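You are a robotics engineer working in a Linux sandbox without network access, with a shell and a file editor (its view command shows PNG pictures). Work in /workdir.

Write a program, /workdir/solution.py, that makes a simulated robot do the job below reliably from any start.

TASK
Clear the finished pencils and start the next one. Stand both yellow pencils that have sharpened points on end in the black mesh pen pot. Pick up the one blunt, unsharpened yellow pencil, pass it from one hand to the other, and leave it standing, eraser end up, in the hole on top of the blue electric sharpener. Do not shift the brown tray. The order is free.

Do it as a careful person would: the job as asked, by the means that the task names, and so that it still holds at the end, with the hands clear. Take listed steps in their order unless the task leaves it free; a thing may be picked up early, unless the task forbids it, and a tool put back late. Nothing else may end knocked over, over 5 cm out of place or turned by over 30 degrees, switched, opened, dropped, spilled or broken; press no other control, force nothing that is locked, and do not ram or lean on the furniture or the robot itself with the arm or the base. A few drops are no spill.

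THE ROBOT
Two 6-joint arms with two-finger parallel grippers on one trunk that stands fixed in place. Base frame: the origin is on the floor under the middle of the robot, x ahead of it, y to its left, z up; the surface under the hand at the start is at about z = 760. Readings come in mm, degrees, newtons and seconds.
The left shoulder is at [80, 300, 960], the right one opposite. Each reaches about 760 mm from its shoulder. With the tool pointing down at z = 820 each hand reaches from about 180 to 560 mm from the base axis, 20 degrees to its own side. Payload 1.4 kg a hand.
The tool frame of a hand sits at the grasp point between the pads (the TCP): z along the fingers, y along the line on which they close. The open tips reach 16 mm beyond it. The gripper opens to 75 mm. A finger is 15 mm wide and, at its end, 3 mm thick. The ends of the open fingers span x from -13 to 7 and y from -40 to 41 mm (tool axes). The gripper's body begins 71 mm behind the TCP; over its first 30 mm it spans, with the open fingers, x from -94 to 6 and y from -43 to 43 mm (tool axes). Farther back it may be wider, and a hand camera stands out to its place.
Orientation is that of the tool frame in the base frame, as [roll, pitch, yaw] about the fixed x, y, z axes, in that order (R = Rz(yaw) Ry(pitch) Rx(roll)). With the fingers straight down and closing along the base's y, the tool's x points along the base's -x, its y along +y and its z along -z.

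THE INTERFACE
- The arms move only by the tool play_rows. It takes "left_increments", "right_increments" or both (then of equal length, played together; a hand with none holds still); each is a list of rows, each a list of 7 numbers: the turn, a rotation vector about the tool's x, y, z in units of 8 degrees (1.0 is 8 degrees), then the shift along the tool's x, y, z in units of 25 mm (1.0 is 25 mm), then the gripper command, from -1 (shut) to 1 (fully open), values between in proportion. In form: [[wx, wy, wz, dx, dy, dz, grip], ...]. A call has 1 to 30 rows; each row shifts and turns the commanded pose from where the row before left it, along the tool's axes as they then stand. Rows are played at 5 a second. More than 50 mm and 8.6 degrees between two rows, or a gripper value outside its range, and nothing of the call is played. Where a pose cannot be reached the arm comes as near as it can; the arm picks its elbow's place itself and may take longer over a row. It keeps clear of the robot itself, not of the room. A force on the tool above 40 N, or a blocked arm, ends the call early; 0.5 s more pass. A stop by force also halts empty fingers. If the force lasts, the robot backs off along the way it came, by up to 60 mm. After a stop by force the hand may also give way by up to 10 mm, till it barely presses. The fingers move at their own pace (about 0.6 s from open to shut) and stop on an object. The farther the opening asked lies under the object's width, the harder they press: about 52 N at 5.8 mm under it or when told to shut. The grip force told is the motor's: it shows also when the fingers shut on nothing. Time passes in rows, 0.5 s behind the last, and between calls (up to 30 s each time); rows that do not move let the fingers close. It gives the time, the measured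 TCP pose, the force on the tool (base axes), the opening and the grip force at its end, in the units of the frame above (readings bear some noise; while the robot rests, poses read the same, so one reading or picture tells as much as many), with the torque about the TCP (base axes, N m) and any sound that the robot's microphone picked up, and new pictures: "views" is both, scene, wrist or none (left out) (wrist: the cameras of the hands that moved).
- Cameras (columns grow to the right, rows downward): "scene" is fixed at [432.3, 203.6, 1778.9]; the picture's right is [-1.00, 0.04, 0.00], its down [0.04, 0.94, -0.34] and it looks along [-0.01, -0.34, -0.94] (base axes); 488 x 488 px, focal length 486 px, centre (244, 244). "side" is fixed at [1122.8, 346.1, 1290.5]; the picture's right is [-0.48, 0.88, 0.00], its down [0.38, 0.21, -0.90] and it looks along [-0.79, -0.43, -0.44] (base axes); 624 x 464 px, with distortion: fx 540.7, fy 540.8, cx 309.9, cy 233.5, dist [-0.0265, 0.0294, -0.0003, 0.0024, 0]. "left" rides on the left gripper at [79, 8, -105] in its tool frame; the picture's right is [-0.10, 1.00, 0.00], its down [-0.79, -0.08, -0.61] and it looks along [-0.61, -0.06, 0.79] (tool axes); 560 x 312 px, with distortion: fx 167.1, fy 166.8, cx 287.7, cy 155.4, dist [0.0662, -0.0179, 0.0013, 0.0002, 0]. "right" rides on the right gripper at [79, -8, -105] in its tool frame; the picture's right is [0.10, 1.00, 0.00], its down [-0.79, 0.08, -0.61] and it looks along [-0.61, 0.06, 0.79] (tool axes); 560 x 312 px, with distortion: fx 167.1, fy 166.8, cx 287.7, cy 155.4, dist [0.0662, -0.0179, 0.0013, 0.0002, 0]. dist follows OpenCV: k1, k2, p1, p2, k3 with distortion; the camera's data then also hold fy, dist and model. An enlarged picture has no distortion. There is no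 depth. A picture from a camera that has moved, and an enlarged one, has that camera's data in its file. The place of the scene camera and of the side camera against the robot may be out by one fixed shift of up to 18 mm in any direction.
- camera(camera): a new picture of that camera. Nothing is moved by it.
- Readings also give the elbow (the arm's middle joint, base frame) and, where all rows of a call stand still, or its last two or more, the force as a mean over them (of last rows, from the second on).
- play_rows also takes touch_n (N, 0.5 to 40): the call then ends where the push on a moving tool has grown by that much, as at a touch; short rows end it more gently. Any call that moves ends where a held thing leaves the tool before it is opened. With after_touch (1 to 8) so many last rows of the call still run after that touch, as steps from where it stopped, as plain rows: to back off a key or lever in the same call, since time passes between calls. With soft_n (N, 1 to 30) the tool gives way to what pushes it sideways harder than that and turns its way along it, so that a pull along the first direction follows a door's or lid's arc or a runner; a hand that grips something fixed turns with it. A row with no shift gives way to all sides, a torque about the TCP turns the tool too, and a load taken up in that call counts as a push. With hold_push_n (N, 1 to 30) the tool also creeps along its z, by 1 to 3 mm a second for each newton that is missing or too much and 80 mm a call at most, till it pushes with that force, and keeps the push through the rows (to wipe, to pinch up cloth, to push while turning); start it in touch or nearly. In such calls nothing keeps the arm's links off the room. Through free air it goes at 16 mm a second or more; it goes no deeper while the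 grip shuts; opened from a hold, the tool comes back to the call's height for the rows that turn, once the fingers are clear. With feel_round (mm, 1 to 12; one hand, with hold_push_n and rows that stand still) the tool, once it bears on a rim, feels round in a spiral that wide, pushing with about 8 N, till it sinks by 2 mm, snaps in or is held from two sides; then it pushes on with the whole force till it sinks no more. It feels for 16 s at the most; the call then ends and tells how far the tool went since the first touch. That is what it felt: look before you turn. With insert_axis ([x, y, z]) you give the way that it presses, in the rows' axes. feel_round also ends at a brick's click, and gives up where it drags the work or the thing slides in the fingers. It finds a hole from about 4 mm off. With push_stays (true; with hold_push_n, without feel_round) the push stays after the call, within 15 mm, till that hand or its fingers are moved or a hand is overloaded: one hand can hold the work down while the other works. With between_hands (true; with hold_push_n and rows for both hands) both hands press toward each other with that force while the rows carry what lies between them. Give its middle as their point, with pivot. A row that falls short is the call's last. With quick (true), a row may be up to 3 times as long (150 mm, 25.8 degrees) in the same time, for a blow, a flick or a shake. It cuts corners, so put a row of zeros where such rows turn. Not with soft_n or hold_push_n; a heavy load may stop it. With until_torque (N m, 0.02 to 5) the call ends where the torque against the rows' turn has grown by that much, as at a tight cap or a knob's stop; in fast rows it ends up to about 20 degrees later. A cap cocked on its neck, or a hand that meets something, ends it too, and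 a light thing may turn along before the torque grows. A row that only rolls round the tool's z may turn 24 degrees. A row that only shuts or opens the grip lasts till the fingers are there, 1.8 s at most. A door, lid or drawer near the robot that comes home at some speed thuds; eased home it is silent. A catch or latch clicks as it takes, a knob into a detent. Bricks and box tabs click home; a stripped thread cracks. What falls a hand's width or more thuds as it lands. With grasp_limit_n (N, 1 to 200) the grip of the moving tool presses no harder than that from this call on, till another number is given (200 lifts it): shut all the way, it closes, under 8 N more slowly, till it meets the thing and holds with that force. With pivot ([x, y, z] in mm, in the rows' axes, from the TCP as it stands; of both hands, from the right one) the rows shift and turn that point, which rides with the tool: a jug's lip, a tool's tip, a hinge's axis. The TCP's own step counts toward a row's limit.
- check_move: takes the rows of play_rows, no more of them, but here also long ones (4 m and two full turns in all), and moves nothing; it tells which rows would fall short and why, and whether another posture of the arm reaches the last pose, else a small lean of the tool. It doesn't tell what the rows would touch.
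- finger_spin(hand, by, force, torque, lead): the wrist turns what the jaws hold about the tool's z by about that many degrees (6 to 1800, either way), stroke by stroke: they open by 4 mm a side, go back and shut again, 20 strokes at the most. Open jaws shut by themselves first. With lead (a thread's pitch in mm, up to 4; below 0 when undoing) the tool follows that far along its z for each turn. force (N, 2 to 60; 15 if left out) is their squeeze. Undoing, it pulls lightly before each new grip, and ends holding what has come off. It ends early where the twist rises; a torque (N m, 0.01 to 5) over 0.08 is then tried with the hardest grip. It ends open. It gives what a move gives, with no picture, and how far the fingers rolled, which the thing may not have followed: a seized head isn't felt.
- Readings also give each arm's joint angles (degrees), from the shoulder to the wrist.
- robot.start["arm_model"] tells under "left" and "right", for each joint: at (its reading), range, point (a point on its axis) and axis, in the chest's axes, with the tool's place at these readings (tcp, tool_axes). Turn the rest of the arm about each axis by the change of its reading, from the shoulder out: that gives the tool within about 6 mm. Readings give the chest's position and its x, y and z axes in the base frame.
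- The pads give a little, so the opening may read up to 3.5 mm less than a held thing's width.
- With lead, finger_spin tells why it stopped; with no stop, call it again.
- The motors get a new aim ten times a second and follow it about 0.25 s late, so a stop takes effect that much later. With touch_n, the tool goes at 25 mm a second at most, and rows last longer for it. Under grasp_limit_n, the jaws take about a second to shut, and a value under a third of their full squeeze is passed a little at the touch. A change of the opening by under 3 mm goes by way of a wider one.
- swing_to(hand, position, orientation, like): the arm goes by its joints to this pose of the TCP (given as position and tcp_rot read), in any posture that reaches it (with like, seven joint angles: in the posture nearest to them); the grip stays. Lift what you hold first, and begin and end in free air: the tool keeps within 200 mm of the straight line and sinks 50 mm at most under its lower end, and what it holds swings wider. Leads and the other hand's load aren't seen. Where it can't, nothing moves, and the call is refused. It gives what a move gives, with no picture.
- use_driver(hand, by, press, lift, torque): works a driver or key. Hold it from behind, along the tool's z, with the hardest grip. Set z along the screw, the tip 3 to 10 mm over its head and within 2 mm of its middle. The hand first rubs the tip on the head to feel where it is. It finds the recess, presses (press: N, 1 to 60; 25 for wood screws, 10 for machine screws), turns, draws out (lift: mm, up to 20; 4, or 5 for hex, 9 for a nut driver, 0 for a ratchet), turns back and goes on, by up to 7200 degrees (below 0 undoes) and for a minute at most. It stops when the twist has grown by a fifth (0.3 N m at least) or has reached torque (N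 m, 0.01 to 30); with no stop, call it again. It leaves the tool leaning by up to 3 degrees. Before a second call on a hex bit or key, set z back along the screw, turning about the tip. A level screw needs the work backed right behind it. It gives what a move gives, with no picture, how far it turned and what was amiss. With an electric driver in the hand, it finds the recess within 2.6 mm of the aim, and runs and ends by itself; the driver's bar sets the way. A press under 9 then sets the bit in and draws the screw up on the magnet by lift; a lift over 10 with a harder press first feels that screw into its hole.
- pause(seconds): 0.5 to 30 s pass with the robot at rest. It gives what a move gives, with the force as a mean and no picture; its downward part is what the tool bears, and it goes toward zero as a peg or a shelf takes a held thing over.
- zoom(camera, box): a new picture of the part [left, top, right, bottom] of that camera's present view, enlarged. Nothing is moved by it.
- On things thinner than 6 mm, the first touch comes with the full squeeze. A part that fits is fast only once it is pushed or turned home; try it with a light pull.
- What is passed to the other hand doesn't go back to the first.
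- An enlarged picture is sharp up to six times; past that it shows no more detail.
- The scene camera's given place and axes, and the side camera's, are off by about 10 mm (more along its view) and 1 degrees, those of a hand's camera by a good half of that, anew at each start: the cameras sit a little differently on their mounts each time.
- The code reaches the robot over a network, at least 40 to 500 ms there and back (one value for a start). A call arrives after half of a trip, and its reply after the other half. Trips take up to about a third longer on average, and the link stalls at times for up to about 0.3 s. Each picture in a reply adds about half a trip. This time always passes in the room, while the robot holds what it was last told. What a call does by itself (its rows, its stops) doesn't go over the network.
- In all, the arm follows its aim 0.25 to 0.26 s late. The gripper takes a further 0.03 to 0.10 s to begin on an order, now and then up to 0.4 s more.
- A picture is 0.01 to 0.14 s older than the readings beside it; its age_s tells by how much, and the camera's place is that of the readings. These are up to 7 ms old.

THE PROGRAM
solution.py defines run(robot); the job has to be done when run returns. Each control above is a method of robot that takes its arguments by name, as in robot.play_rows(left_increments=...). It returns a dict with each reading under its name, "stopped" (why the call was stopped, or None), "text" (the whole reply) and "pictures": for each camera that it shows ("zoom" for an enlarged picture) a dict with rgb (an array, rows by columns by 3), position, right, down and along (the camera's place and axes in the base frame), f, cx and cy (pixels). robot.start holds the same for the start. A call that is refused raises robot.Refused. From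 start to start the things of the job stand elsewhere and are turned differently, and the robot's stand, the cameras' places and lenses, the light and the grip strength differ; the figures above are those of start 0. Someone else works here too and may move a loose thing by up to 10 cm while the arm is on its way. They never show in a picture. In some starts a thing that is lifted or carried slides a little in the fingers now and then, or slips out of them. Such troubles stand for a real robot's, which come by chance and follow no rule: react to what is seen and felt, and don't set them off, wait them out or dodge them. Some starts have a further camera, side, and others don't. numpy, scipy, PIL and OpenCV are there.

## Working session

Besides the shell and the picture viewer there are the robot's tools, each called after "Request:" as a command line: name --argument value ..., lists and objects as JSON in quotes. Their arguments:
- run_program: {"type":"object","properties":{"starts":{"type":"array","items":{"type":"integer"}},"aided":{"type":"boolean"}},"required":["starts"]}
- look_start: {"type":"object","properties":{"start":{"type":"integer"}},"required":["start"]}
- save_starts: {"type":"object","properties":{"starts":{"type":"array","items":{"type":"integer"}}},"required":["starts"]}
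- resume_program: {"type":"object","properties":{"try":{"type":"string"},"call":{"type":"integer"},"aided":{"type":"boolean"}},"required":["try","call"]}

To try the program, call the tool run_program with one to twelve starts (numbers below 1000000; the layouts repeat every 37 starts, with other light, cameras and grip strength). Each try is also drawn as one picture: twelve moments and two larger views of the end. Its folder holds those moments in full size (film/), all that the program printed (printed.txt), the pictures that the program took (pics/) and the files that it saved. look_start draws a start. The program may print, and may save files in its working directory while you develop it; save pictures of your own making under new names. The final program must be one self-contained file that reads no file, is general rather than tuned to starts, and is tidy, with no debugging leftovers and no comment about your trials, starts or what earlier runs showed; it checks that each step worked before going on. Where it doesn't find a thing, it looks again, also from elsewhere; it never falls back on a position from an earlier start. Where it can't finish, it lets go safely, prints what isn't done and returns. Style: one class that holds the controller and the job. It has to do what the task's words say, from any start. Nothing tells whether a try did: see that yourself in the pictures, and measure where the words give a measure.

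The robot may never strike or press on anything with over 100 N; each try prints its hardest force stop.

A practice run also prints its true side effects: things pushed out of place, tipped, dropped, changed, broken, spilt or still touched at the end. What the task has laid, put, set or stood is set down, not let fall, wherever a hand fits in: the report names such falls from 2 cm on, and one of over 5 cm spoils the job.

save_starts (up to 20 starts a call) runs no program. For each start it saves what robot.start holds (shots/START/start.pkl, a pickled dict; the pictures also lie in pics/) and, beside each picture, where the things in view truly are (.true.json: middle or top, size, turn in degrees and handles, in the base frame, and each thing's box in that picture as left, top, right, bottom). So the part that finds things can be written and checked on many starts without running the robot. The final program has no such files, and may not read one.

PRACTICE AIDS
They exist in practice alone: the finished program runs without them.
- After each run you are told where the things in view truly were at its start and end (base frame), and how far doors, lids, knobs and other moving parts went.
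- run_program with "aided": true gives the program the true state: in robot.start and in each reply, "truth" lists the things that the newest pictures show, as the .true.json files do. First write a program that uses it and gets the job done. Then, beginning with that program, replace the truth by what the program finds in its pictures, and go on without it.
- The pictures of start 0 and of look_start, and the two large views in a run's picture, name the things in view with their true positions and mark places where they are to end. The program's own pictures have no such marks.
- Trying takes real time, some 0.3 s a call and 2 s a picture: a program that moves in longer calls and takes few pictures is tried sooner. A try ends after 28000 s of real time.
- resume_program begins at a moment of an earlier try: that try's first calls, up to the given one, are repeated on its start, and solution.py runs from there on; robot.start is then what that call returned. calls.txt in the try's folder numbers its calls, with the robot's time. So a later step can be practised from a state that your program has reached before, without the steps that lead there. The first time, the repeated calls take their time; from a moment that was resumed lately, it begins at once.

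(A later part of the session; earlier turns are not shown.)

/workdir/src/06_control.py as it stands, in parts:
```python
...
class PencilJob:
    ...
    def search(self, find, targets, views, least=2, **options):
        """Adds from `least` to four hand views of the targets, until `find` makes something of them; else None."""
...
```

View /workdir/view/a.png

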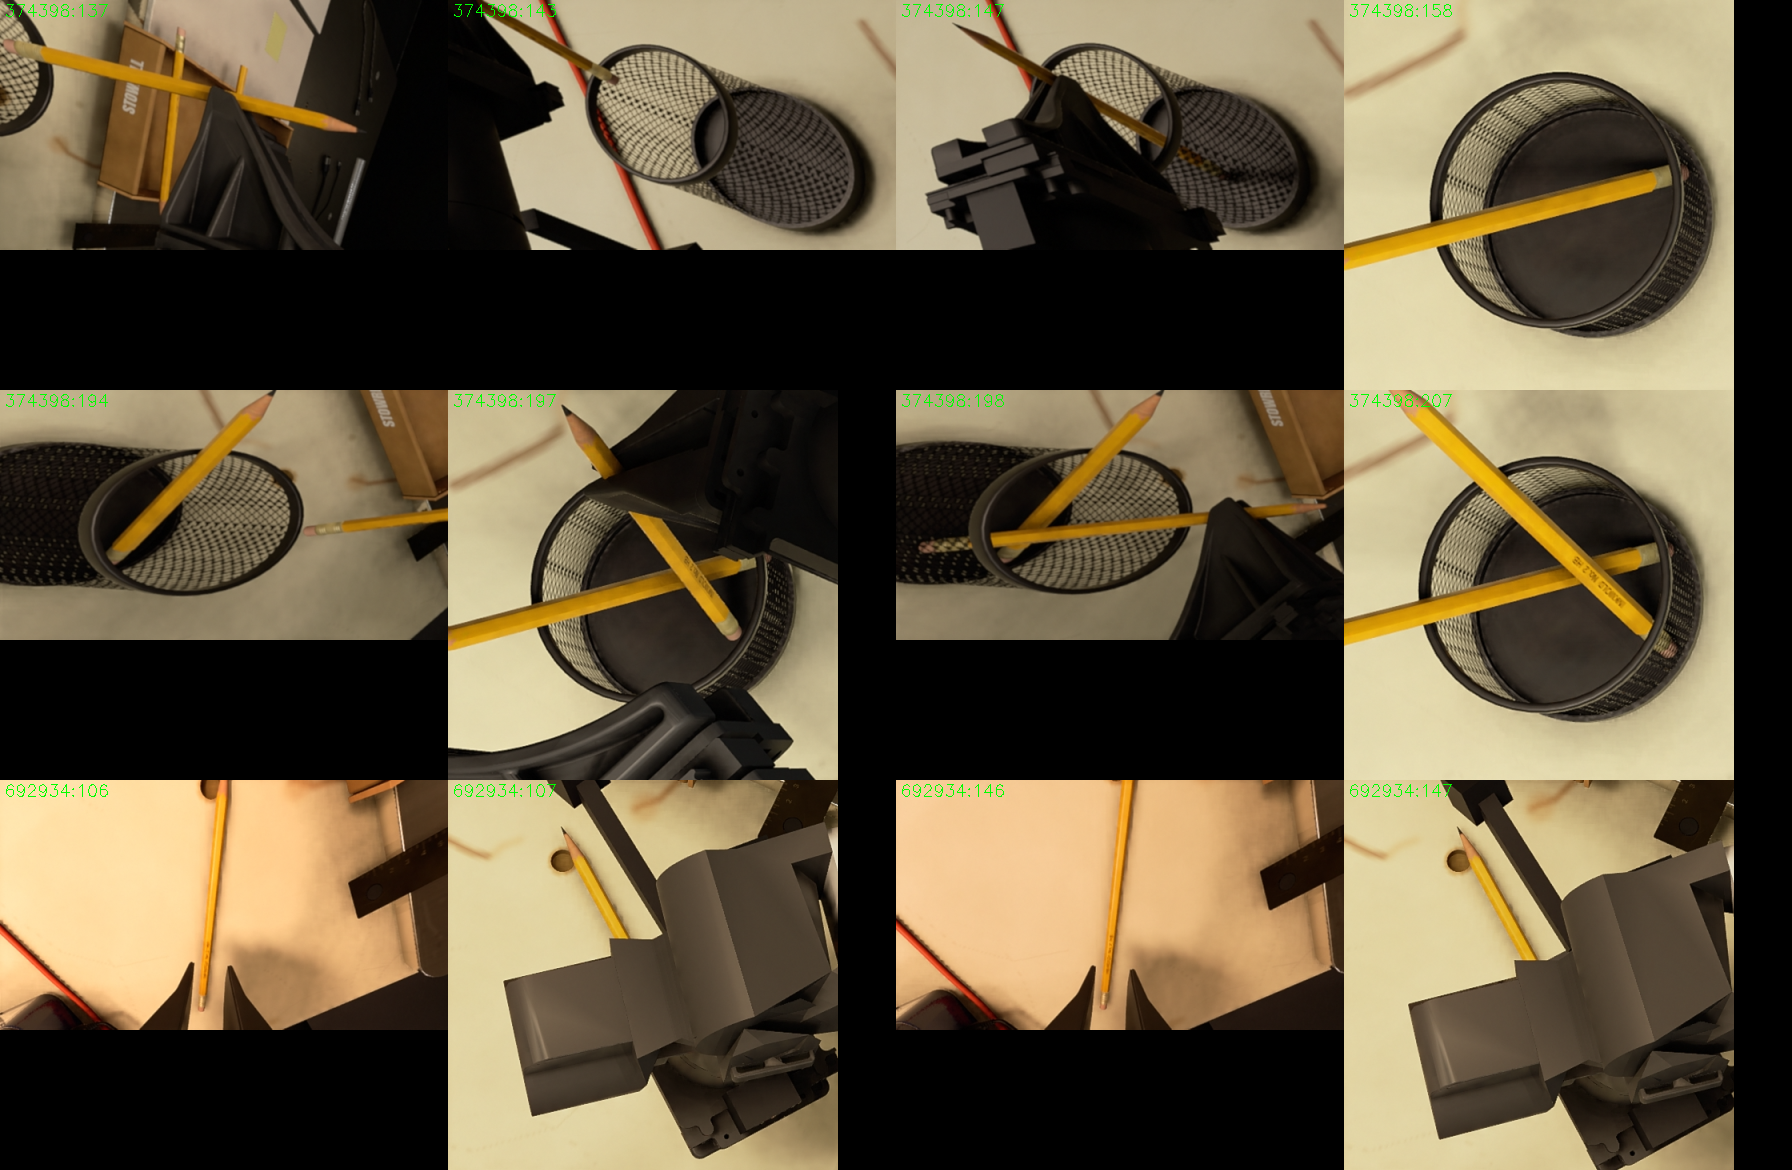

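```bash
cd /workdir && python3 - <<'E'
import glob,re,numpy as np
rows=[]
for f in sorted(glob.glob('runs/02[0-4]*/log.txt')+glob.glob('runs/016*/log.txt')):
    L=open(f).read().split('\n')
    for i,l in enumerate(L):
        if l.startswith('   pick ') and re.search(r'76\d\.\]',l):
            g=next((x for x in L[i:i+5] if 'glide' in x),None)
            if g:
                m=re.search(r'glide . (\w+) (\d+) miss \[([^\]]*)\].*F\[([^\]]*)\] lead ([-\d.]+)',g)
                rows.append((float(m[3].split()[2]),int(m[2]),m[1],float(m[4].split()[2]),float(m[5]),f[5:17]))
rows.sort(); print(len(rows)); print(np.percentile([r[0] for r in rows],[0,10,50,90,100])); print(*rows[-10:],sep='\n')
E
sed -n '123,140p' runs/025_start692934/calls.txt | cut -c1-100; cat runs/025_start692934/printed.txt
```

```text
123 246.6 s play_rows
124 247.9 s play_rows
125 249.0 s play_rows
126 250.1 s play_rows
127 251.1 s play_rows
128 252.1 s play_rows
129 253.2 s play_rows
130 254.4 s play_rows
131 255.7 s play_rows
132 256.7 s play_rows
133 257.7 s play_rows
134 258.7 s play_rows
135 259.8 s play_rows
136 260.8 s play_rows
137 261.8 s play_rows
138 262.9 s play_rows
139 264.5 s play_rows
140 265.9 s play_rows
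Trouble: the fingers missed the pencil.
Done.Traceback (most recent call last):
  File "<stdin>", line 10, in <module>
TypeError: 'NoneType' object is not subscriptable
```

```bash
cd /workdir && python3 - <<'E'
import glob,re,numpy as np
rows=[]
for f in sorted(glob.glob('runs/02[0-4]*/log.txt')):
    L=open(f).read().split('\n')
    for i,l in enumerate(L):
        if l.startswith('   pick ') and re.search(r'76\d\.\]',l):
            g=next((x for x in L[i:i+5] if 'glide' in x),None)
            if g:
                m=re.search(r'glide . (\w+) (\d+) miss \[([^\]]*)\].*F\[([^\]]*)\] lead ([-\d.]+)',g)
                if m: rows.append((float(m[3].split()[2]),int(m[2]),m[1],float(m[4].split()[2]),float(m[5]),f[5:17]))
rows.sort(); print(len(rows)); print(np.percentile([r[0] for r in rows],[0,10,50,90,100])); print(*rows[-10:],sep='\n')
E
grep -n "zoom\|camera" runs/025_start692934/calls.txt | sed -n '36,60p' | cut -d: -f2 | tr '\n' ';'
```

```text
97
[1.7  3.1  3.9  4.74 5.6 ]
(4.8, 15, 'False', 3.5, 13.5, '020_start145')
(4.8, 15, 'False', 5.5, 12.4, '024_start191')
(4.8, 17, 'False', 4.6, 13.1, '022_start163')
(4.9, 17, 'False', 4.1, 13.0, '021_start158')
(5.1, 15, 'False', 4.1, 13.1, '020_start150')
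(5.2, 17, 'False', 4.0, 13.9, '024_start185')
(5.3, 14, 'False', 5.0, 12.0, '021_start155')
(5.4, 14, 'False', 3.5, 12.2, '021_start155')
(5.6, 15, 'False', 4.9, 13.0, '024_start185')
(5.6, 15, 'False', 9.8, 12.1, '024_start197')
76 148.8 s camera;77 149.1 s camera;78 150.1 s zoom;79 151.3 s zoom;80 155.9 s zoom;81 159.2 s zoom;82 159.4 s zoom;83 159.7 s zoom;86 174.5 s zoom;87 174.7 s zoom;100 198.1 s camera;101 198.3 s zoom;102 199.1 s zoom;103 199.3 s zoom;104 199.9 s zoom;105 203.1 s zoom;106 203.3 s zoom;107 203.5 s zoom;108 206.4 s zoom;109 206.6 s zoom;110 206.9 s zoom;112 212.7 s zoom;115 220.9 s zoom;121 244.3 s zoom;122 244.5 s zoom;
```

Request:
run_program --starts '[774994,228152,451859,118507,664480,863750,76496,684632,72638,750865,250069,602225]'

```text
start 774994: the program ran to its end; ended at 508 s after 290 calls; force stops 0; side effects: none; picture: runs/026_start774994/film.png
truly, at the start (base frame, mm): sharpened pencil middle [418.0, -82.0, 764.0], turned -54.0 degrees; pen pot top [586.0, -100.0, 764.0], turned -102.0 degrees; sharpened pencil middle [584.0, -202.0, 820.0], turned -173.0 degrees; unsharpened pencil middle [594.0, -295.0, 821.0], turned 2.0 degrees; electric sharpener hole top [473.0, 141.0, 872.0], turned -96.0 degrees; steel ruler middle [453.0, -321.0, 780.0], turned -90.0 degrees; shavings bin middle [460.0, 153.0, 859.0], turned -96.0 degrees; sharpener rotor middle [473.0, 141.0, 874.0], turned to -0.0 degrees (shut 0.0, open 360.0); eraser middle [410.0, 440.0, 766.0], turned -65.0 degrees; electric pencil sharpener middle [473.0, 141.0, 840.0], turned -96.0 degrees; hole punch lever middle [575.0, -388.0, 846.0], turned to -0.0 degrees (shut 0.0, open 16.0); sharpener lead middle [548.0, 222.0,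 771.0]; pencil tray middle [585.0, -312.0, 802.0], turned -90.0 degrees; hole punch middle [585.0, -388.0, 807.0], turned -90.0 degrees; small barrel plug middle [464.0, 87.0, 781.0], turned -6.0 degrees; extension cord middle [534.0, 131.0, 710.0]
truly, at the end (base frame, mm): sharpened pencil middle [606.0, -106.0, 842.0], turned 178.0 degrees; pen pot top [586.0, -100.0, 764.0], turned -102.0 degrees; sharpened pencil middle [577.0, -120.0, 844.0], turned -101.0 degrees; unsharpened pencil middle [473.0, 141.0, 967.0], turned -89.0 degrees; electric sharpener hole top [473.0, 141.0, 872.0], turned -96.0 degrees; eraser middle [410.0, 440.0, 766.0], turned -65.0 degrees; hole punch lever middle [575.0, -388.0, 846.0], turned to -0.0 degrees (shut 0.0, open 16.0); notepad middle [510.0, 600.0, 764.0], turned -86.0 degrees; steel ruler middle [453.0, -321.0, 780.0], turned -90.0 degrees; thick black cable middle [434.0, -731.0, 753.0]; hole punch middle [585.0, -388.0, 807.0], turned -90.0 degrees
truly, parts that move: sharpener rotor turns from 0 (shut) to 360 (open) degrees: -0 at the start, -0 to -0 on the way, -0 at the end; hole punch lever turns from 0 (shut) to 16 (open) degrees: -0 at the start, -0 to -0 on the way, -0 at the end
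Done.

start 228152: the program ran to its end; ended at 626 s after 334 calls; force stops 0; side effects: none; picture: runs/026_start228152/film.png
truly, at the start (base frame, mm): sharpened pencil middle [383.0, -75.0, 764.0], turned -121.0 degrees; pen pot top [741.0, -30.0, 764.0], turned -44.0 degrees; sharpened pencil middle [534.0, -202.0, 820.0], turned -173.0 degrees; unsharpened pencil middle [544.0, -295.0, 821.0], turned 2.0 degrees; electric sharpener hole top [423.0, 141.0, 872.0], turned -96.0 degrees; steel ruler middle [403.0, -321.0, 780.0], turned -90.0 degrees; shavings bin middle [410.0, 153.0, 859.0], turned -96.0 degrees; hole punch lever middle [525.0, -388.0, 846.0], turned to -0.0 degrees (shut 0.0, open 16.0); pencil tray middle [535.0, -312.0, 802.0], turned -90.0 degrees; sharpener rotor middle [423.0, 141.0, 874.0], turned to -0.0 degrees (shut 0.0, open 360.0); sharpener lead middle [498.0, 222.0, 771.0]; electric pencil sharpener middle [423.0, 141.0, 840.0], turned -96.0 degrees; eraser middle [360.0, 440.0, 766.0], turned -65.0 degrees; hole punch middle [535.0, -388.0, 807.0], turned -90.0 degrees; small barrel plug middle [414.0, 87.0, 781.0], turned -6.0 degrees; square work board middle [611.0, -351.0, 782.0], turned -89.0 degrees
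truly, at the end (base frame, mm): sharpened pencil middle [758.0, -41.0, 842.0], turned 131.0 degrees; pen pot top [741.0, -30.0, 764.0], turned -44.0 degrees; sharpened pencil middle [747.0, -53.0, 844.0], turned 142.0 degrees; unsharpened pencil middle [423.0, 141.0, 967.0], turned -76.0 degrees; electric sharpener hole top [423.0, 141.0, 872.0], turned -96.0 degrees; eraser middle [360.0, 440.0, 766.0], turned -65.0 degrees; hole punch lever middle [525.0, -388.0, 846.0], turned to -0.0 degrees (shut 0.0, open 16.0); notepad middle [460.0, 600.0, 764.0], turned -86.0 degrees; steel ruler middle [403.0, -321.0, 780.0], turned -90.0 degrees; hole punch middle [535.0, -388.0, 807.0], turned -90.0 degrees; thick black cable middle [384.0, -731.0, 753.0]; pencil tray middle [535.0, -312.0, 802.0], turned -90.0 degrees; marker pen middle [600.0, 400.0, 769.0], turned -10.0 degrees; thick cable connector middle [584.0, -724.0, 788.0], turned 27.0 degrees
truly, parts that move: hole punch lever turns from 0 (shut) to 16 (open) degrees: -0 at the start, -0 to -0 on the way, -0 at the end; sharpener rotor turns from 0 (shut) to 360 (open) degrees: -0 at the start, -0 to -0 on the way, 0 at the end; outlet switch turns from -9 (shut) to 9 (open) degrees: 9 at the start, 9 to 9 on the way, 9 at the end; clamp lever turns from -3 (shut) to 75 (open) degrees: -0.5 at the start, -0.5 to -0.5 on the way, -0.5 at the end
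Done.

start 451859: the program ran to its end; ended at 569 s after 285 calls; force stops 0; side effects: none; picture: runs/026_start451859/film.png
truly, at the start (base frame, mm): sharpened pencil middle [434.0, -96.0, 764.0], turned -142.0 degrees; pen pot top [675.0, -22.0, 764.0], turned 68.0 degrees; sharpened pencil middle [584.0, -202.0, 820.0], turned -173.0 degrees; unsharpened pencil middle [594.0, -295.0, 821.0], turned 2.0 degrees; electric sharpener hole top [473.0, 141.0, 872.0], turned -96.0 degrees; steel ruler middle [453.0, -321.0, 780.0], turned -90.0 degrees; shavings bin middle [460.0, 153.0, 859.0], turned -96.0 degrees; sharpener rotor middle [473.0, 141.0, 874.0], turned to -0.0 degrees (shut 0.0, open 360.0); eraser middle [410.0, 440.0, 766.0], turned -65.0 degrees; electric pencil sharpener middle [473.0, 141.0, 840.0], turned -96.0 degrees; hole punch lever middle [575.0, -388.0, 846.0], turned to -0.0 degrees (shut 0.0, open 16.0); sharpener lead middle [548.0, 222.0, 771.0]; pencil tray middle [585.0, -312.0, 802.0], turned -90.0 degrees; hole punch middle [585.0, -388.0, 807.0], turned -90.0 degrees; small barrel plug middle [464.0, 87.0, 781.0], turned -6.0 degrees; extension cord middle [534.0, 131.0, 710.0]
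truly, at the end (base frame, mm): sharpened pencil middle [695.0, -18.0, 841.0], turned -177.0 degrees; pen pot top [675.0, -22.0, 764.0], turned 68.0 degrees; sharpened pencil middle [695.0, -26.0, 842.0], turned -177.0 degrees; unsharpened pencil middle [473.0, 141.0, 967.0], turned -107.0 degrees; electric sharpener hole top [473.0, 141.0, 872.0], turned -96.0 degrees; eraser middle [410.0, 440.0, 766.0], turned -65.0 degrees; hole punch lever middle [575.0, -388.0, 846.0], turned to -0.0 degrees (shut 0.0, open 16.0); notepad middle [510.0, 600.0, 764.0], turned -86.0 degrees; steel ruler middle [453.0, -321.0, 780.0], turned -90.0 degrees; thick black cable middle [434.0, -731.0, 753.0]; hole punch middle [585.0, -388.0, 807.0], turned -90.0 degrees; pencil tray middle [585.0, -312.0, 802.0], turned -90.0 degrees
truly, parts that move: sharpener rotor turns from 0 (shut) to 360 (open) degrees: -0 at the start, -0 to -0 on the way, 0 at the end; hole punch lever turns from 0 (shut) to 16 (open) degrees: -0 at the start, -0 to -0 on the way, -0 at the end; clamp lever turns from -3 (shut) to 75 (open) degrees: -0.5 at the start, -0.5 to -0.5 on the way, -0.5 at the end
Done.

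start 118507: the program ran to its end; ended at 649 s after 372 calls; force stops 0; side effects: none; picture: runs/026_start118507/film.png
truly, at the start (base frame, mm): sharpened pencil middle [522.0, -31.0, 764.0], turned 78.0 degrees; pen pot top [787.0, -45.0, 764.0], turned 53.0 degrees; sharpened pencil middle [634.0, -152.0, 820.0], turned -173.0 degrees; unsharpened pencil middle [644.0, -245.0, 821.0], turned 2.0 degrees; electric sharpener hole top [523.0, 191.0, 872.0], turned -96.0 degrees; steel ruler middle [503.0, -271.0, 780.0], turned -90.0 degrees; shavings bin middle [510.0, 203.0, 859.0], turned -96.0 degrees; electric pencil sharpener middle [523.0, 191.0, 840.0], turned -96.0 degrees; small barrel plug middle [514.0, 137.0, 781.0], turned -6.0 degrees; eraser middle [460.0, 490.0, 766.0], turned -65.0 degrees; sharpener lead middle [598.0, 272.0, 771.0]; hole punch lever middle [625.0, -338.0, 846.0], turned to -0.0 degrees (shut 0.0, open 16.0); pencil tray middle [635.0, -262.0, 802.0], turned -90.0 degrees; hole punch middle [635.0, -338.0, 807.0], turned -90.0 degrees; extension cord middle [584.0, 181.0, 710.0]; square work board middle [711.0, -301.0, 782.0], turned -89.0 degrees
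truly, at the end (base frame, mm): sharpened pencil middle [769.0, -53.0, 841.0], turned 24.0 degrees; pen pot top [787.0, -45.0, 764.0], turned 53.0 degrees; sharpened pencil middle [763.0, -32.0, 849.0], turned 178.0 degrees; unsharpened pencil middle [523.0, 191.0, 967.0], turned -146.0 degrees; electric sharpener hole top [523.0, 191.0, 872.0], turned -96.0 degrees; eraser middle [460.0, 490.0, 766.0], turned -65.0 degrees; thick black cable middle [484.0, -681.0, 753.0]; notepad middle [560.0, 650.0, 764.0], turned -86.0 degrees; hole punch lever middle [625.0, -337.0, 846.0], turned to -0.0 degrees (shut 0.0, open 16.0); steel ruler middle [503.0, -271.0, 780.0], turned -90.0 degrees; shavings bin middle [510.0, 203.0, 859.0], turned -96.0 degrees
truly, parts that move: hole punch lever turns from 0 (shut) to 16 (open) degrees: -0 at the start, -0 to -0 on the way, -0 at the end; sharpener rotor turns from 0 (shut) to 360 (open) degrees: -0 at the start, -0 to -0 on the way, -0 at the end
Done.

start 664480: the program ran to its end; ended at 569 s after 272 calls; force stops 0; side effects: none; picture: runs/026_start664480/film.png
truly, at the start (base frame, mm): sharpened pencil middle [469.0, 3.0, 764.0], turned -119.0 degrees; pen pot top [652.0, -51.0, 764.0], turned -119.0 degrees; sharpened pencil middle [534.0, -152.0, 820.0], turned -173.0 degrees; unsharpened pencil middle [544.0, -245.0, 821.0], turned 2.0 degrees; electric sharpener hole top [423.0, 191.0, 872.0], turned -96.0 degrees; shavings bin middle [410.0, 203.0, 859.0], turned -96.0 degrees; steel ruler middle [403.0, -271.0, 780.0], turned -90.0 degrees; sharpener rotor middle [423.0, 191.0, 874.0], turned to -0.0 degrees (shut 0.0, open 360.0); electric pencil sharpener middle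 [423.0, 191.0, 840.0], turned -96.0 degrees; hole punch lever middle [525.0, -338.0, 846.0], turned to -0.0 degrees (shut 0.0, open 16.0); sharpener lead middle [498.0, 272.0, 771.0]; pencil tray middle [535.0, -262.0, 802.0], turned -90.0 degrees; hole punch middle [535.0, -338.0, 807.0], turned -90.0 degrees; small barrel plug middle [414.0, 137.0, 781.0], turned -6.0 degrees; eraser middle [360.0, 490.0, 766.0], turned -65.0 degrees; extension cord middle [484.0, 181.0, 710.0]
truly, at the end (base frame, mm): sharpened pencil middle [672.0, -50.0, 841.0], turned -177.0 degrees; pen pot top [652.0, -51.0, 764.0], turned -119.0 degrees; sharpened pencil middle [637.0, -69.0, 844.0], turned -104.0 degrees; unsharpened pencil middle [423.0, 191.0, 967.0], turned -63.0 degrees; electric sharpener hole top [423.0, 191.0, 872.0], turned -96.0 degrees; eraser middle [360.0, 490.0, 766.0], turned -65.0 degrees; hole punch lever middle [525.0, -338.0, 846.0], turned to -0.0 degrees (shut 0.0, open 16.0); notepad middle [460.0, 650.0, 764.0], turned -86.0 degrees; thick black cable middle [384.0, -681.0, 753.0]; hole punch middle [535.0, -338.0, 807.0], turned -90.0 degrees; steel ruler middle [403.0, -271.0, 780.0], turned -90.0 degrees; sharpener rotor middle [423.0, 191.0, 874.0], turned to -0.0 degrees (shut 0.0, open 360.0); thick cable connector middle [584.0, -674.0, 788.0], turned 27.0 degrees; shavings bin middle [410.0, 203.0, 859.0], turned -96.0 degrees; marker pen middle [600.0, 450.0, 769.0], turned -10.0 degrees; pencil tray middle [535.0, -262.0, 802.0], turned -90.0 degrees
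truly, parts that move: sharpener rotor turns from 0 (shut) to 360 (open) degrees: -0 at the start, -0 to -0 on the way, -0 at the end; hole punch lever turns from 0 (shut) to 16 (open) degrees: -0 at the start, -0 to -0 on the way, -0 at the end; clamp lever turns from -3 (shut) to 75 (open) degrees: -0.5 at the start, -0.5 to -0.5 on the way, -0.5 at the end
Done.

start 863750: the program ran to its end; ended at 508 s after 289 calls; force stops 0; side effects: none; picture: runs/026_start863750/film.png
truly, at the start (base frame, mm): sharpened pencil middle [366.0, 42.0, 764.0], turned 177.0 degrees; pen pot top [584.0, 85.0, 764.0], turned -29.0 degrees; sharpened pencil middle [534.0, -102.0, 820.0], turned -173.0 degrees; unsharpened pencil middle [544.0, -195.0, 821.0], turned 2.0 degrees; electric sharpener hole top [423.0, 241.0, 872.0], turned -96.0 degrees; shavings bin middle [410.0, 253.0, 859.0], turned -96.0 degrees; steel ruler middle [403.0, -221.0, 780.0], turned -90.0 degrees; sharpener rotor middle [423.0, 241.0, 874.0], turned to -0.0 degrees (shut 0.0, open 360.0); hole punch lever middle [525.0, -288.0, 846.0], turned to -0.0 degrees (shut 0.0, open 16.0); electric pencil sharpener middle [423.0, 241.0, 840.0], turned -96.0 degrees; hole punch middle [535.0, -288.0, 807.0], turned -90.0 degrees; pencil tray middle [535.0, -212.0, 802.0], turned -90.0 degrees; small barrel plug middle [414.0, 187.0, 781.0], turned -6.0 degrees; sharpener lead middle [498.0, 322.0, 771.0]; square work board middle [611.0, -251.0, 782.0], turned -89.0 degrees; extension cord middle [484.0, 231.0, 710.0]
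truly, at the end (base frame, mm): sharpened pencil middle [604.0, 84.0, 841.0], turned 178.0 degrees; pen pot top [584.0, 85.0, 764.0], turned -29.0 degrees; sharpened pencil middle [562.0, 81.0, 844.0], turned -149.0 degrees; unsharpened pencil middle [423.0, 241.0, 967.0], turned -134.0 degrees; electric sharpener hole top [423.0, 241.0, 872.0], turned -96.0 degrees; eraser middle [360.0, 540.0, 766.0], turned -65.0 degrees; thick black cable middle [384.0, -631.0, 753.0]; sharpener rotor middle [423.0, 241.0, 874.0], turned to -0.0 degrees (shut 0.0, open 360.0); shavings bin middle [410.0, 253.0, 859.0], turned -96.0 degrees; notepad middle [460.0, 700.0, 764.0], turned -86.0 degrees; hole punch lever middle [525.0, -287.0, 846.0], turned to -0.0 degrees (shut 0.0, open 16.0); thick cable connector middle [584.0, -624.0, 788.0], turned 27.0 degrees; electric pencil sharpener middle [423.0, 241.0, 840.0], turned -96.0 degrees; sharpener lead middle [498.0, 322.0, 771.0]; marker pen middle [600.0, 500.0, 769.0], turned -10.0 degrees; thin black lead middle [373.0, -753.0, 727.0]
truly, parts that move: sharpener rotor turns from 0 (shut) to 360 (open) degrees: -0 at the start, -0 to -0 on the way, -0 at the end; hole punch lever turns from 0 (shut) to 16 (open) degrees: -0 at the start, -0 to -0 on the way, -0 at the end; clamp lever turns from -3 (shut) to 75 (open) degrees: -0.5 at the start, -0.5 to -0.5 on the way, -0.5 at the end
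Done.

start 76496: the program ran to its end; ended at 668 s after 339 calls; force stops 0; side effects: none; picture: runs/026_start76496/film.png
truly, at the start (base frame, mm): sharpened pencil middle [442.0, -86.0, 764.0], turned -177.0 degrees; pen pot top [645.0, -34.0, 764.0], turned 59.0 degrees; sharpened pencil middle [584.0, -152.0, 820.0], turned -173.0 degrees; unsharpened pencil middle [594.0, -245.0, 821.0], turned 2.0 degrees; electric sharpener hole top [473.0, 191.0, 872.0], turned -96.0 degrees; steel ruler middle [453.0, -271.0, 780.0], turned -90.0 degrees; shavings bin middle [460.0, 203.0, 859.0], turned -96.0 degrees; sharpener rotor middle [473.0, 191.0, 874.0], turned to -0.0 degrees (shut 0.0, open 360.0); electric pencil sharpener middle [473.0, 191.0, 840.0], turned -96.0 degrees; hole punch lever middle [575.0, -338.0, 846.0], turned to -0.0 degrees (shut 0.0, open 16.0); sharpener lead middle [548.0, 272.0, 771.0]; small barrel plug middle [464.0, 137.0, 781.0], turned -6.0 degrees; pencil tray middle [585.0, -262.0, 802.0], turned -90.0 degrees; hole punch middle [585.0, -338.0, 807.0], turned -90.0 degrees; eraser middle [410.0, 490.0, 766.0], turned -65.0 degrees; extension cord middle [534.0, 181.0, 710.0]
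truly, at the end (base frame, mm): sharpened pencil middle [664.0, -28.0, 841.0], turned -174.0 degrees; pen pot top [645.0, -34.0, 764.0], turned 60.0 degrees; sharpened pencil middle [667.0, -35.0, 844.0], turned 6.0 degrees; unsharpened pencil middle [473.0, 191.0, 967.0], turned -94.0 degrees; electric sharpener hole top [473.0, 191.0, 872.0], turned -96.0 degrees; eraser middle [410.0, 490.0, 766.0], turned -65.0 degrees; thick black cable middle [434.0, -681.0, 753.0]; notepad middle [510.0, 650.0, 764.0], turned -86.0 degrees; hole punch lever middle [575.0, -338.0, 846.0], turned to -0.0 degrees (shut 0.0, open 16.0); sharpener rotor middle [473.0, 191.0, 874.0], turned to 0.0 degrees (shut 0.0, open 360.0); shavings bin middle [460.0, 203.0, 859.0], turned -96.0 degrees; steel ruler middle [453.0, -271.0, 780.0], turned -90.0 degrees
truly, parts that move: sharpener rotor turns from 0 (shut) to 360 (open) degrees: -0 at the start, -0 to -0 on the way, 0 at the end; hole punch lever turns from 0 (shut) to 16 (open) degrees: -0 at the start, -0 to -0 on the way, -0 at the end
Done.

start 684632: the program ran to its end; ended at 573 s after 271 calls; force stops 0; side effects: none; picture: runs/026_start684632/film.png
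truly, at the start (base frame, mm): sharpened pencil middle [356.0, -27.0, 764.0], turned 89.0 degrees; pen pot top [474.0, 32.0, 764.0], turned -52.0 degrees; sharpened pencil middle [534.0, -152.0, 820.0], turned -173.0 degrees; unsharpened pencil middle [544.0, -245.0, 821.0], turned 2.0 degrees; electric sharpener hole top [423.0, 191.0, 872.0], turned -96.0 degrees; shavings bin middle [410.0, 203.0, 859.0], turned -96.0 degrees; steel ruler middle [403.0, -271.0, 780.0], turned -90.0 degrees; sharpener rotor middle [423.0, 191.0, 874.0], turned to -0.0 degrees (shut 0.0, open 360.0); electric pencil sharpener middle [423.0, 191.0, 840.0], turned -96.0 degrees; hole punch lever middle [525.0, -338.0, 846.0], turned to -0.0 degrees (shut 0.0, open 16.0); sharpener lead middle [498.0, 272.0, 771.0]; pencil tray middle [535.0, -262.0, 802.0], turned -90.0 degrees; hole punch middle [535.0, -338.0, 807.0], turned -90.0 degrees; small barrel plug middle [414.0, 137.0, 781.0], turned -6.0 degrees; eraser middle [360.0, 490.0, 766.0], turned -65.0 degrees; extension cord middle [484.0, 181.0, 710.0]
truly, at the end (base frame, mm): sharpened pencil middle [494.0, 37.0, 842.0], turned 179.0 degrees; pen pot top [474.0, 32.0, 764.0], turned -52.0 degrees; sharpened pencil middle [458.0, 45.0, 844.0], turned 132.0 degrees; unsharpened pencil middle [422.0, 191.0, 967.0], turned -41.0 degrees; electric sharpener hole top [423.0, 191.0, 872.0], turned -96.0 degrees; eraser middle [360.0, 490.0, 766.0], turned -65.0 degrees; hole punch lever middle [525.0, -338.0, 846.0], turned to -0.0 degrees (shut 0.0, open 16.0); thick black cable middle [384.0, -681.0, 753.0]; notepad middle [460.0, 650.0, 764.0], turned -86.0 degrees; hole punch middle [535.0, -338.0, 807.0], turned -90.0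 degrees; steel ruler middle [403.0, -271.0, 780.0], turned -90.0 degrees; shavings bin middle [410.0, 203.0, 859.0], turned -96.0 degrees; thick cable connector middle [584.0, -674.0, 788.0], turned 27.0 degrees; marker pen middle [600.0, 450.0, 769.0], turned -10.0 degrees; electric pencil sharpener middle [423.0, 191.0, 840.0], turned -96.0 degrees; sharpener lead middle [498.0, 272.0, 771.0]
truly, parts that move: sharpener rotor turns from 0 (shut) to 360 (open) degrees: -0 at the start, -0 to -0 on the way, -0 at the end; hole punch lever turns from 0 (shut) to 16 (open) degrees: -0 at the start, -0 to -0 on the way, -0 at the end; clamp lever turns from -3 (shut) to 75 (open) degrees: -0.5 at the start, -0.5 to -0.5 on the way, -0.5 at the end
Done.

start 72638: the program ran to its end; ended at 663 s after 327 calls; force stops 0; side effects: none; picture: runs/026_start72638/film.png
truly, at the start (base frame, mm): sharpened pencil middle [491.0, -50.0, 764.0], turned 138.0 degrees; pen pot top [799.0, -80.0, 764.0], turned 2.0 degrees; sharpened pencil middle [634.0, -152.0, 820.0], turned -173.0 degrees; unsharpened pencil middle [644.0, -245.0, 821.0], turned 2.0 degrees; electric sharpener hole top [523.0, 191.0, 872.0], turned -96.0 degrees; steel ruler middle [503.0, -271.0, 780.0], turned -90.0 degrees; shavings bin middle [510.0, 203.0, 859.0], turned -96.0 degrees; electric pencil sharpener middle [523.0, 191.0, 840.0], turned -96.0 degrees; small barrel plug middle [514.0, 137.0, 781.0], turned -6.0 degrees; sharpener lead middle [598.0, 272.0, 771.0]; hole punch lever middle [625.0, -338.0, 846.0], turned to -0.0 degrees (shut 0.0, open 16.0); eraser middle [460.0, 490.0, 766.0], turned -65.0 degrees; pencil tray middle [635.0, -262.0,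 802.0], turned -90.0 degrees; hole punch middle [635.0, -338.0, 807.0], turned -90.0 degrees; extension cord middle [584.0, 181.0, 710.0]; square work board middle [711.0, -301.0, 782.0], turned -89.0 degrees
truly, at the end (base frame, mm): sharpened pencil middle [776.0, -89.0, 845.0], turned -129.0 degrees; pen pot top [799.0, -80.0, 764.0], turned 2.0 degrees; sharpened pencil middle [779.0, -72.0, 844.0], turned 169.0 degrees; unsharpened pencil middle [523.0, 191.0, 967.0], turned -143.0 degrees; electric sharpener hole top [523.0, 191.0, 872.0], turned -96.0 degrees; eraser middle [460.0, 490.0, 766.0], turned -65.0 degrees; thick black cable middle [484.0, -681.0, 753.0]; notepad middle [560.0, 650.0, 764.0], turned -86.0 degrees; hole punch lever middle [625.0, -337.0, 846.0], turned to -0.0 degrees (shut 0.0, open 16.0); steel ruler middle [503.0, -271.0, 780.0], turned -90.0 degrees
truly, parts that move: hole punch lever turns from 0 (shut) to 16 (open) degrees: -0 at the start, -0 to -0 on the way, -0 at the end; sharpener rotor turns from 0 (shut) to 360 (open) degrees: -0 at the start, -0 to -0 on the way, -0 at the end; clamp lever turns from -3 (shut) to 75 (open) degrees: -0.5 at the start, -0.5 to -0.5 on the way, -0.5 at the end
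Done.

start 750865: the program ran to its end; ended at 535 s after 287 calls; force stops 0; side effects: none; picture: runs/026_start750865/film.png
truly, at the start (base frame, mm): sharpened pencil middle [476.0, -94.0, 764.0], turned -168.0 degrees; pen pot top [627.0, 43.0, 764.0], turned 2.0 degrees; sharpened pencil middle [634.0, -152.0, 820.0], turned -173.0 degrees; unsharpened pencil middle [644.0, -245.0, 821.0], turned 2.0 degrees; electric sharpener hole top [523.0, 191.0, 872.0], turned -96.0 degrees; steel ruler middle [503.0, -271.0, 780.0], turned -90.0 degrees; shavings bin middle [510.0, 203.0, 859.0], turned -96.0 degrees; sharpener rotor middle [523.0, 191.0, 874.0], turned to -0.0 degrees (shut 0.0, open 360.0); electric pencil sharpener middle [523.0, 191.0, 840.0], turned -96.0 degrees; small barrel plug middle [514.0, 137.0, 781.0], turned -6.0 degrees; hole punch lever middle [625.0, -338.0, 846.0], turned to -0.0 degrees (shut 0.0, open 16.0); sharpener lead middle [598.0, 272.0, 771.0]; eraser middle [460.0, 490.0, 766.0], turned -65.0 degrees; pencil tray middle [635.0, -262.0, 802.0], turned -90.0 degrees; hole punch middle [635.0, -338.0, 807.0], turned -90.0 degrees; extension cord middle [584.0, 181.0, 710.0]
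truly, at the end (base frame, mm): sharpened pencil middle [647.0, 45.0, 841.0], turned -178.0 degrees; pen pot top [627.0, 43.0, 764.0], turned 2.0 degrees; sharpened pencil middle [605.0, 42.0, 844.0], turned 166.0 degrees; unsharpened pencil middle [523.0, 191.0, 967.0], turned 140.0 degrees; electric sharpener hole top [523.0, 191.0, 872.0], turned -96.0 degrees; eraser middle [460.0, 490.0, 766.0], turned -65.0 degrees; thick black cable middle [484.0, -681.0, 753.0]; hole punch lever middle [625.0, -338.0, 846.0], turned to -0.0 degrees (shut 0.0, open 16.0); notepad middle [560.0, 650.0, 764.0], turned -86.0 degrees; steel ruler middle [503.0, -271.0, 780.0], turned -90.0 degrees
truly, parts that move: sharpener rotor turns from 0 (shut) to 360 (open) degrees: -0 at the start, -0 to -0 on the way, -0 at the end; hole punch lever turns from 0 (shut) to 16 (open) degrees: -0 at the start, -0 to -0 on the way, -0 at the end
Done.

start 250069: the program ran to its end; ended at 763 s after 336 calls; force stops 0; side effects: none; picture: runs/026_start250069/film.png
truly, at the start (base frame, mm): sharpened pencil middle [494.0, 57.0, 764.0], turned -164.0 degrees; pen pot top [696.0, -52.0, 764.0], turned 63.0 degrees; sharpened pencil middle [584.0, -152.0, 820.0], turned -173.0 degrees; unsharpened pencil middle [594.0, -245.0, 821.0], turned 2.0 degrees; electric sharpener hole top [473.0, 191.0, 872.0], turned -96.0 degrees; shavings bin middle [460.0, 203.0, 859.0], turned -96.0 degrees; steel ruler middle [453.0, -271.0, 780.0], turned -90.0 degrees; sharpener rotor middle [473.0, 191.0, 874.0], turned to -0.0 degrees (shut 0.0, open 360.0); electric pencil sharpener middle [473.0, 191.0, 840.0], turned -96.0 degrees; hole punch lever middle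 [575.0, -338.0, 846.0], turned to -0.0 degrees (shut 0.0, open 16.0); sharpener lead middle [548.0, 272.0, 771.0]; small barrel plug middle [464.0, 137.0, 781.0], turned -6.0 degrees; pencil tray middle [585.0, -262.0, 802.0], turned -90.0 degrees; hole punch middle [585.0, -338.0, 807.0], turned -90.0 degrees; eraser middle [410.0, 490.0, 766.0], turned -65.0 degrees; extension cord middle [534.0, 181.0, 710.0]
truly, at the end (base frame, mm): sharpened pencil middle [716.0, -52.0, 841.0], turned -178.0 degrees; pen pot top [696.0, -52.0, 764.0], turned 63.0 degrees; sharpened pencil middle [715.0, -44.0, 846.0], turned -6.0 degrees; unsharpened pencil middle [473.0, 191.0, 967.0], turned -79.0 degrees; electric sharpener hole top [473.0, 191.0, 872.0], turned -96.0 degrees; eraser middle [410.0, 490.0, 766.0], turned -65.0 degrees; notepad middle [510.0, 650.0, 764.0], turned -86.0 degrees; thick black cable middle [434.0, -681.0, 753.0]; hole punch lever middle [575.0, -338.0, 846.0], turned to -0.0 degrees (shut 0.0, open 16.0); sharpener rotor middle [473.0, 191.0, 874.0], turned to -0.0 degrees (shut 0.0, open 360.0); shavings bin middle [460.0, 203.0, 859.0], turned -96.0 degrees; steel ruler middle [453.0, -271.0, 780.0], turned -90.0 degrees; hole punch middle [585.0, -338.0, 807.0], turned -90.0 degrees
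truly, parts that move: sharpener rotor turns from 0 (shut) to 360 (open) degrees: -0 at the start, -0 to -0 on the way, -0 at the end; hole punch lever turns from 0 (shut) to 16 (open) degrees: -0 at the start, -0 to -0 on the way, -0 at the end; clamp lever turns from -3 (shut) to 75 (open) degrees: -0.5 at the start, -0.5 to -0.5 on the way, -0.5 at the end
Done.

start 602225: the program ran to its end; ended at 669 s after 340 calls; force stops 0; side effects: none; picture: runs/026_start602225/film.png
truly, at the start (base frame, mm): sharpened pencil middle [388.0, -37.0, 764.0], turned 26.0 degrees; pen pot top [722.0, -34.0, 764.0], turned -4.0 degrees; sharpened pencil middle [534.0, -152.0, 820.0], turned -173.0 degrees; unsharpened pencil middle [544.0, -245.0, 821.0], turned 2.0 degrees; electric sharpener hole top [423.0, 191.0, 872.0], turned -96.0 degrees; shavings bin middle [410.0, 203.0, 859.0], turned -96.0 degrees; steel ruler middle [403.0, -271.0, 780.0], turned -90.0 degrees; sharpener rotor middle [423.0, 191.0, 874.0], turned to -0.0 degrees (shut 0.0, open 360.0); hole punch lever middle [525.0, -338.0, 846.0], turned to -0.0 degrees (shut 0.0, open 16.0); electric pencil sharpener middle [423.0, 191.0, 840.0], turned -96.0 degrees; sharpener lead middle [498.0, 272.0, 771.0]; pencil tray middle [535.0, -262.0, 802.0], turned -90.0 degrees; hole punch middle [535.0, -338.0, 807.0], turned -90.0 degrees; small barrel plug middle [414.0, 137.0, 781.0], turned -6.0 degrees; eraser middle [360.0, 490.0, 766.0], turned -65.0 degrees; extension cord middle [484.0, 181.0, 710.0]
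truly, at the end (base frame, mm): sharpened pencil middle [740.0, -47.0, 843.0], turned -26.0 degrees; pen pot top [722.0, -34.0, 764.0], turned -4.0 degrees; sharpened pencil middle [742.0, -37.0, 842.0], turned 157.0 degrees; unsharpened pencil middle [423.0, 191.0, 967.0], turned -137.0 degrees; electric sharpener hole top [423.0, 191.0, 872.0], turned -96.0 degrees; eraser middle [360.0, 490.0, 766.0], turned -65.0 degrees; hole punch lever middle [525.0, -337.0, 846.0], turned to -0.0 degrees (shut 0.0, open 16.0); notepad middle [460.0, 650.0, 764.0], turned -86.0 degrees; thick black cable middle [384.0, -681.0, 753.0]; hole punch middle [535.0, -337.0, 807.0], turned -90.0 degrees; sharpener rotor middle [423.0, 191.0, 874.0], turned to -0.0 degrees (shut 0.0, open 360.0); steel ruler middle [403.0, -271.0, 780.0], turned -90.0 degrees; shavings bin middle [410.0, 203.0, 859.0], turned -96.0 degrees; thick cable connector middle [584.0, -674.0, 788.0], turned 27.0 degrees; marker pen middle [600.0, 450.0, 769.0], turned -10.0 degrees; sharpener lead middle [498.0, 272.0, 771.0]
truly, parts that move: sharpener rotor turns from 0 (shut) to 360 (open) degrees: -0 at the start, -0 to -0 on the way, -0 at the end; hole punch lever turns from 0 (shut) to 16 (open) degrees: -0 at the start, -0 to -0 on the way, -0 at the end; clamp lever turns from -3 (shut) to 75 (open) degrees: -0.5 at the start, -0.5 to -0.5 on the way, -0.5 at the end
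Done.
```

```bash
cd /workdir && md5sum solution.py /tmp/plain_v1.py && wc -l solution.py && python3 -m py_compile solution.py && echo compiles && grep -nE "open\(|np\.load|pickle|imread|imwrite|truth" solution.py | head; ls
```

```text
6d06793ba72308208e172896448da0b6  solution.py
6d06793ba72308208e172896448da0b6  /tmp/plain_v1.py
1854 solution.py
compiles
__pycache__
build.sh
dev
pics
plain_tidied.py.bak
runs
shots
solution.py
src
src_old_1
src_old_2
src_old_3
src_old_4
start0
tools
view
```

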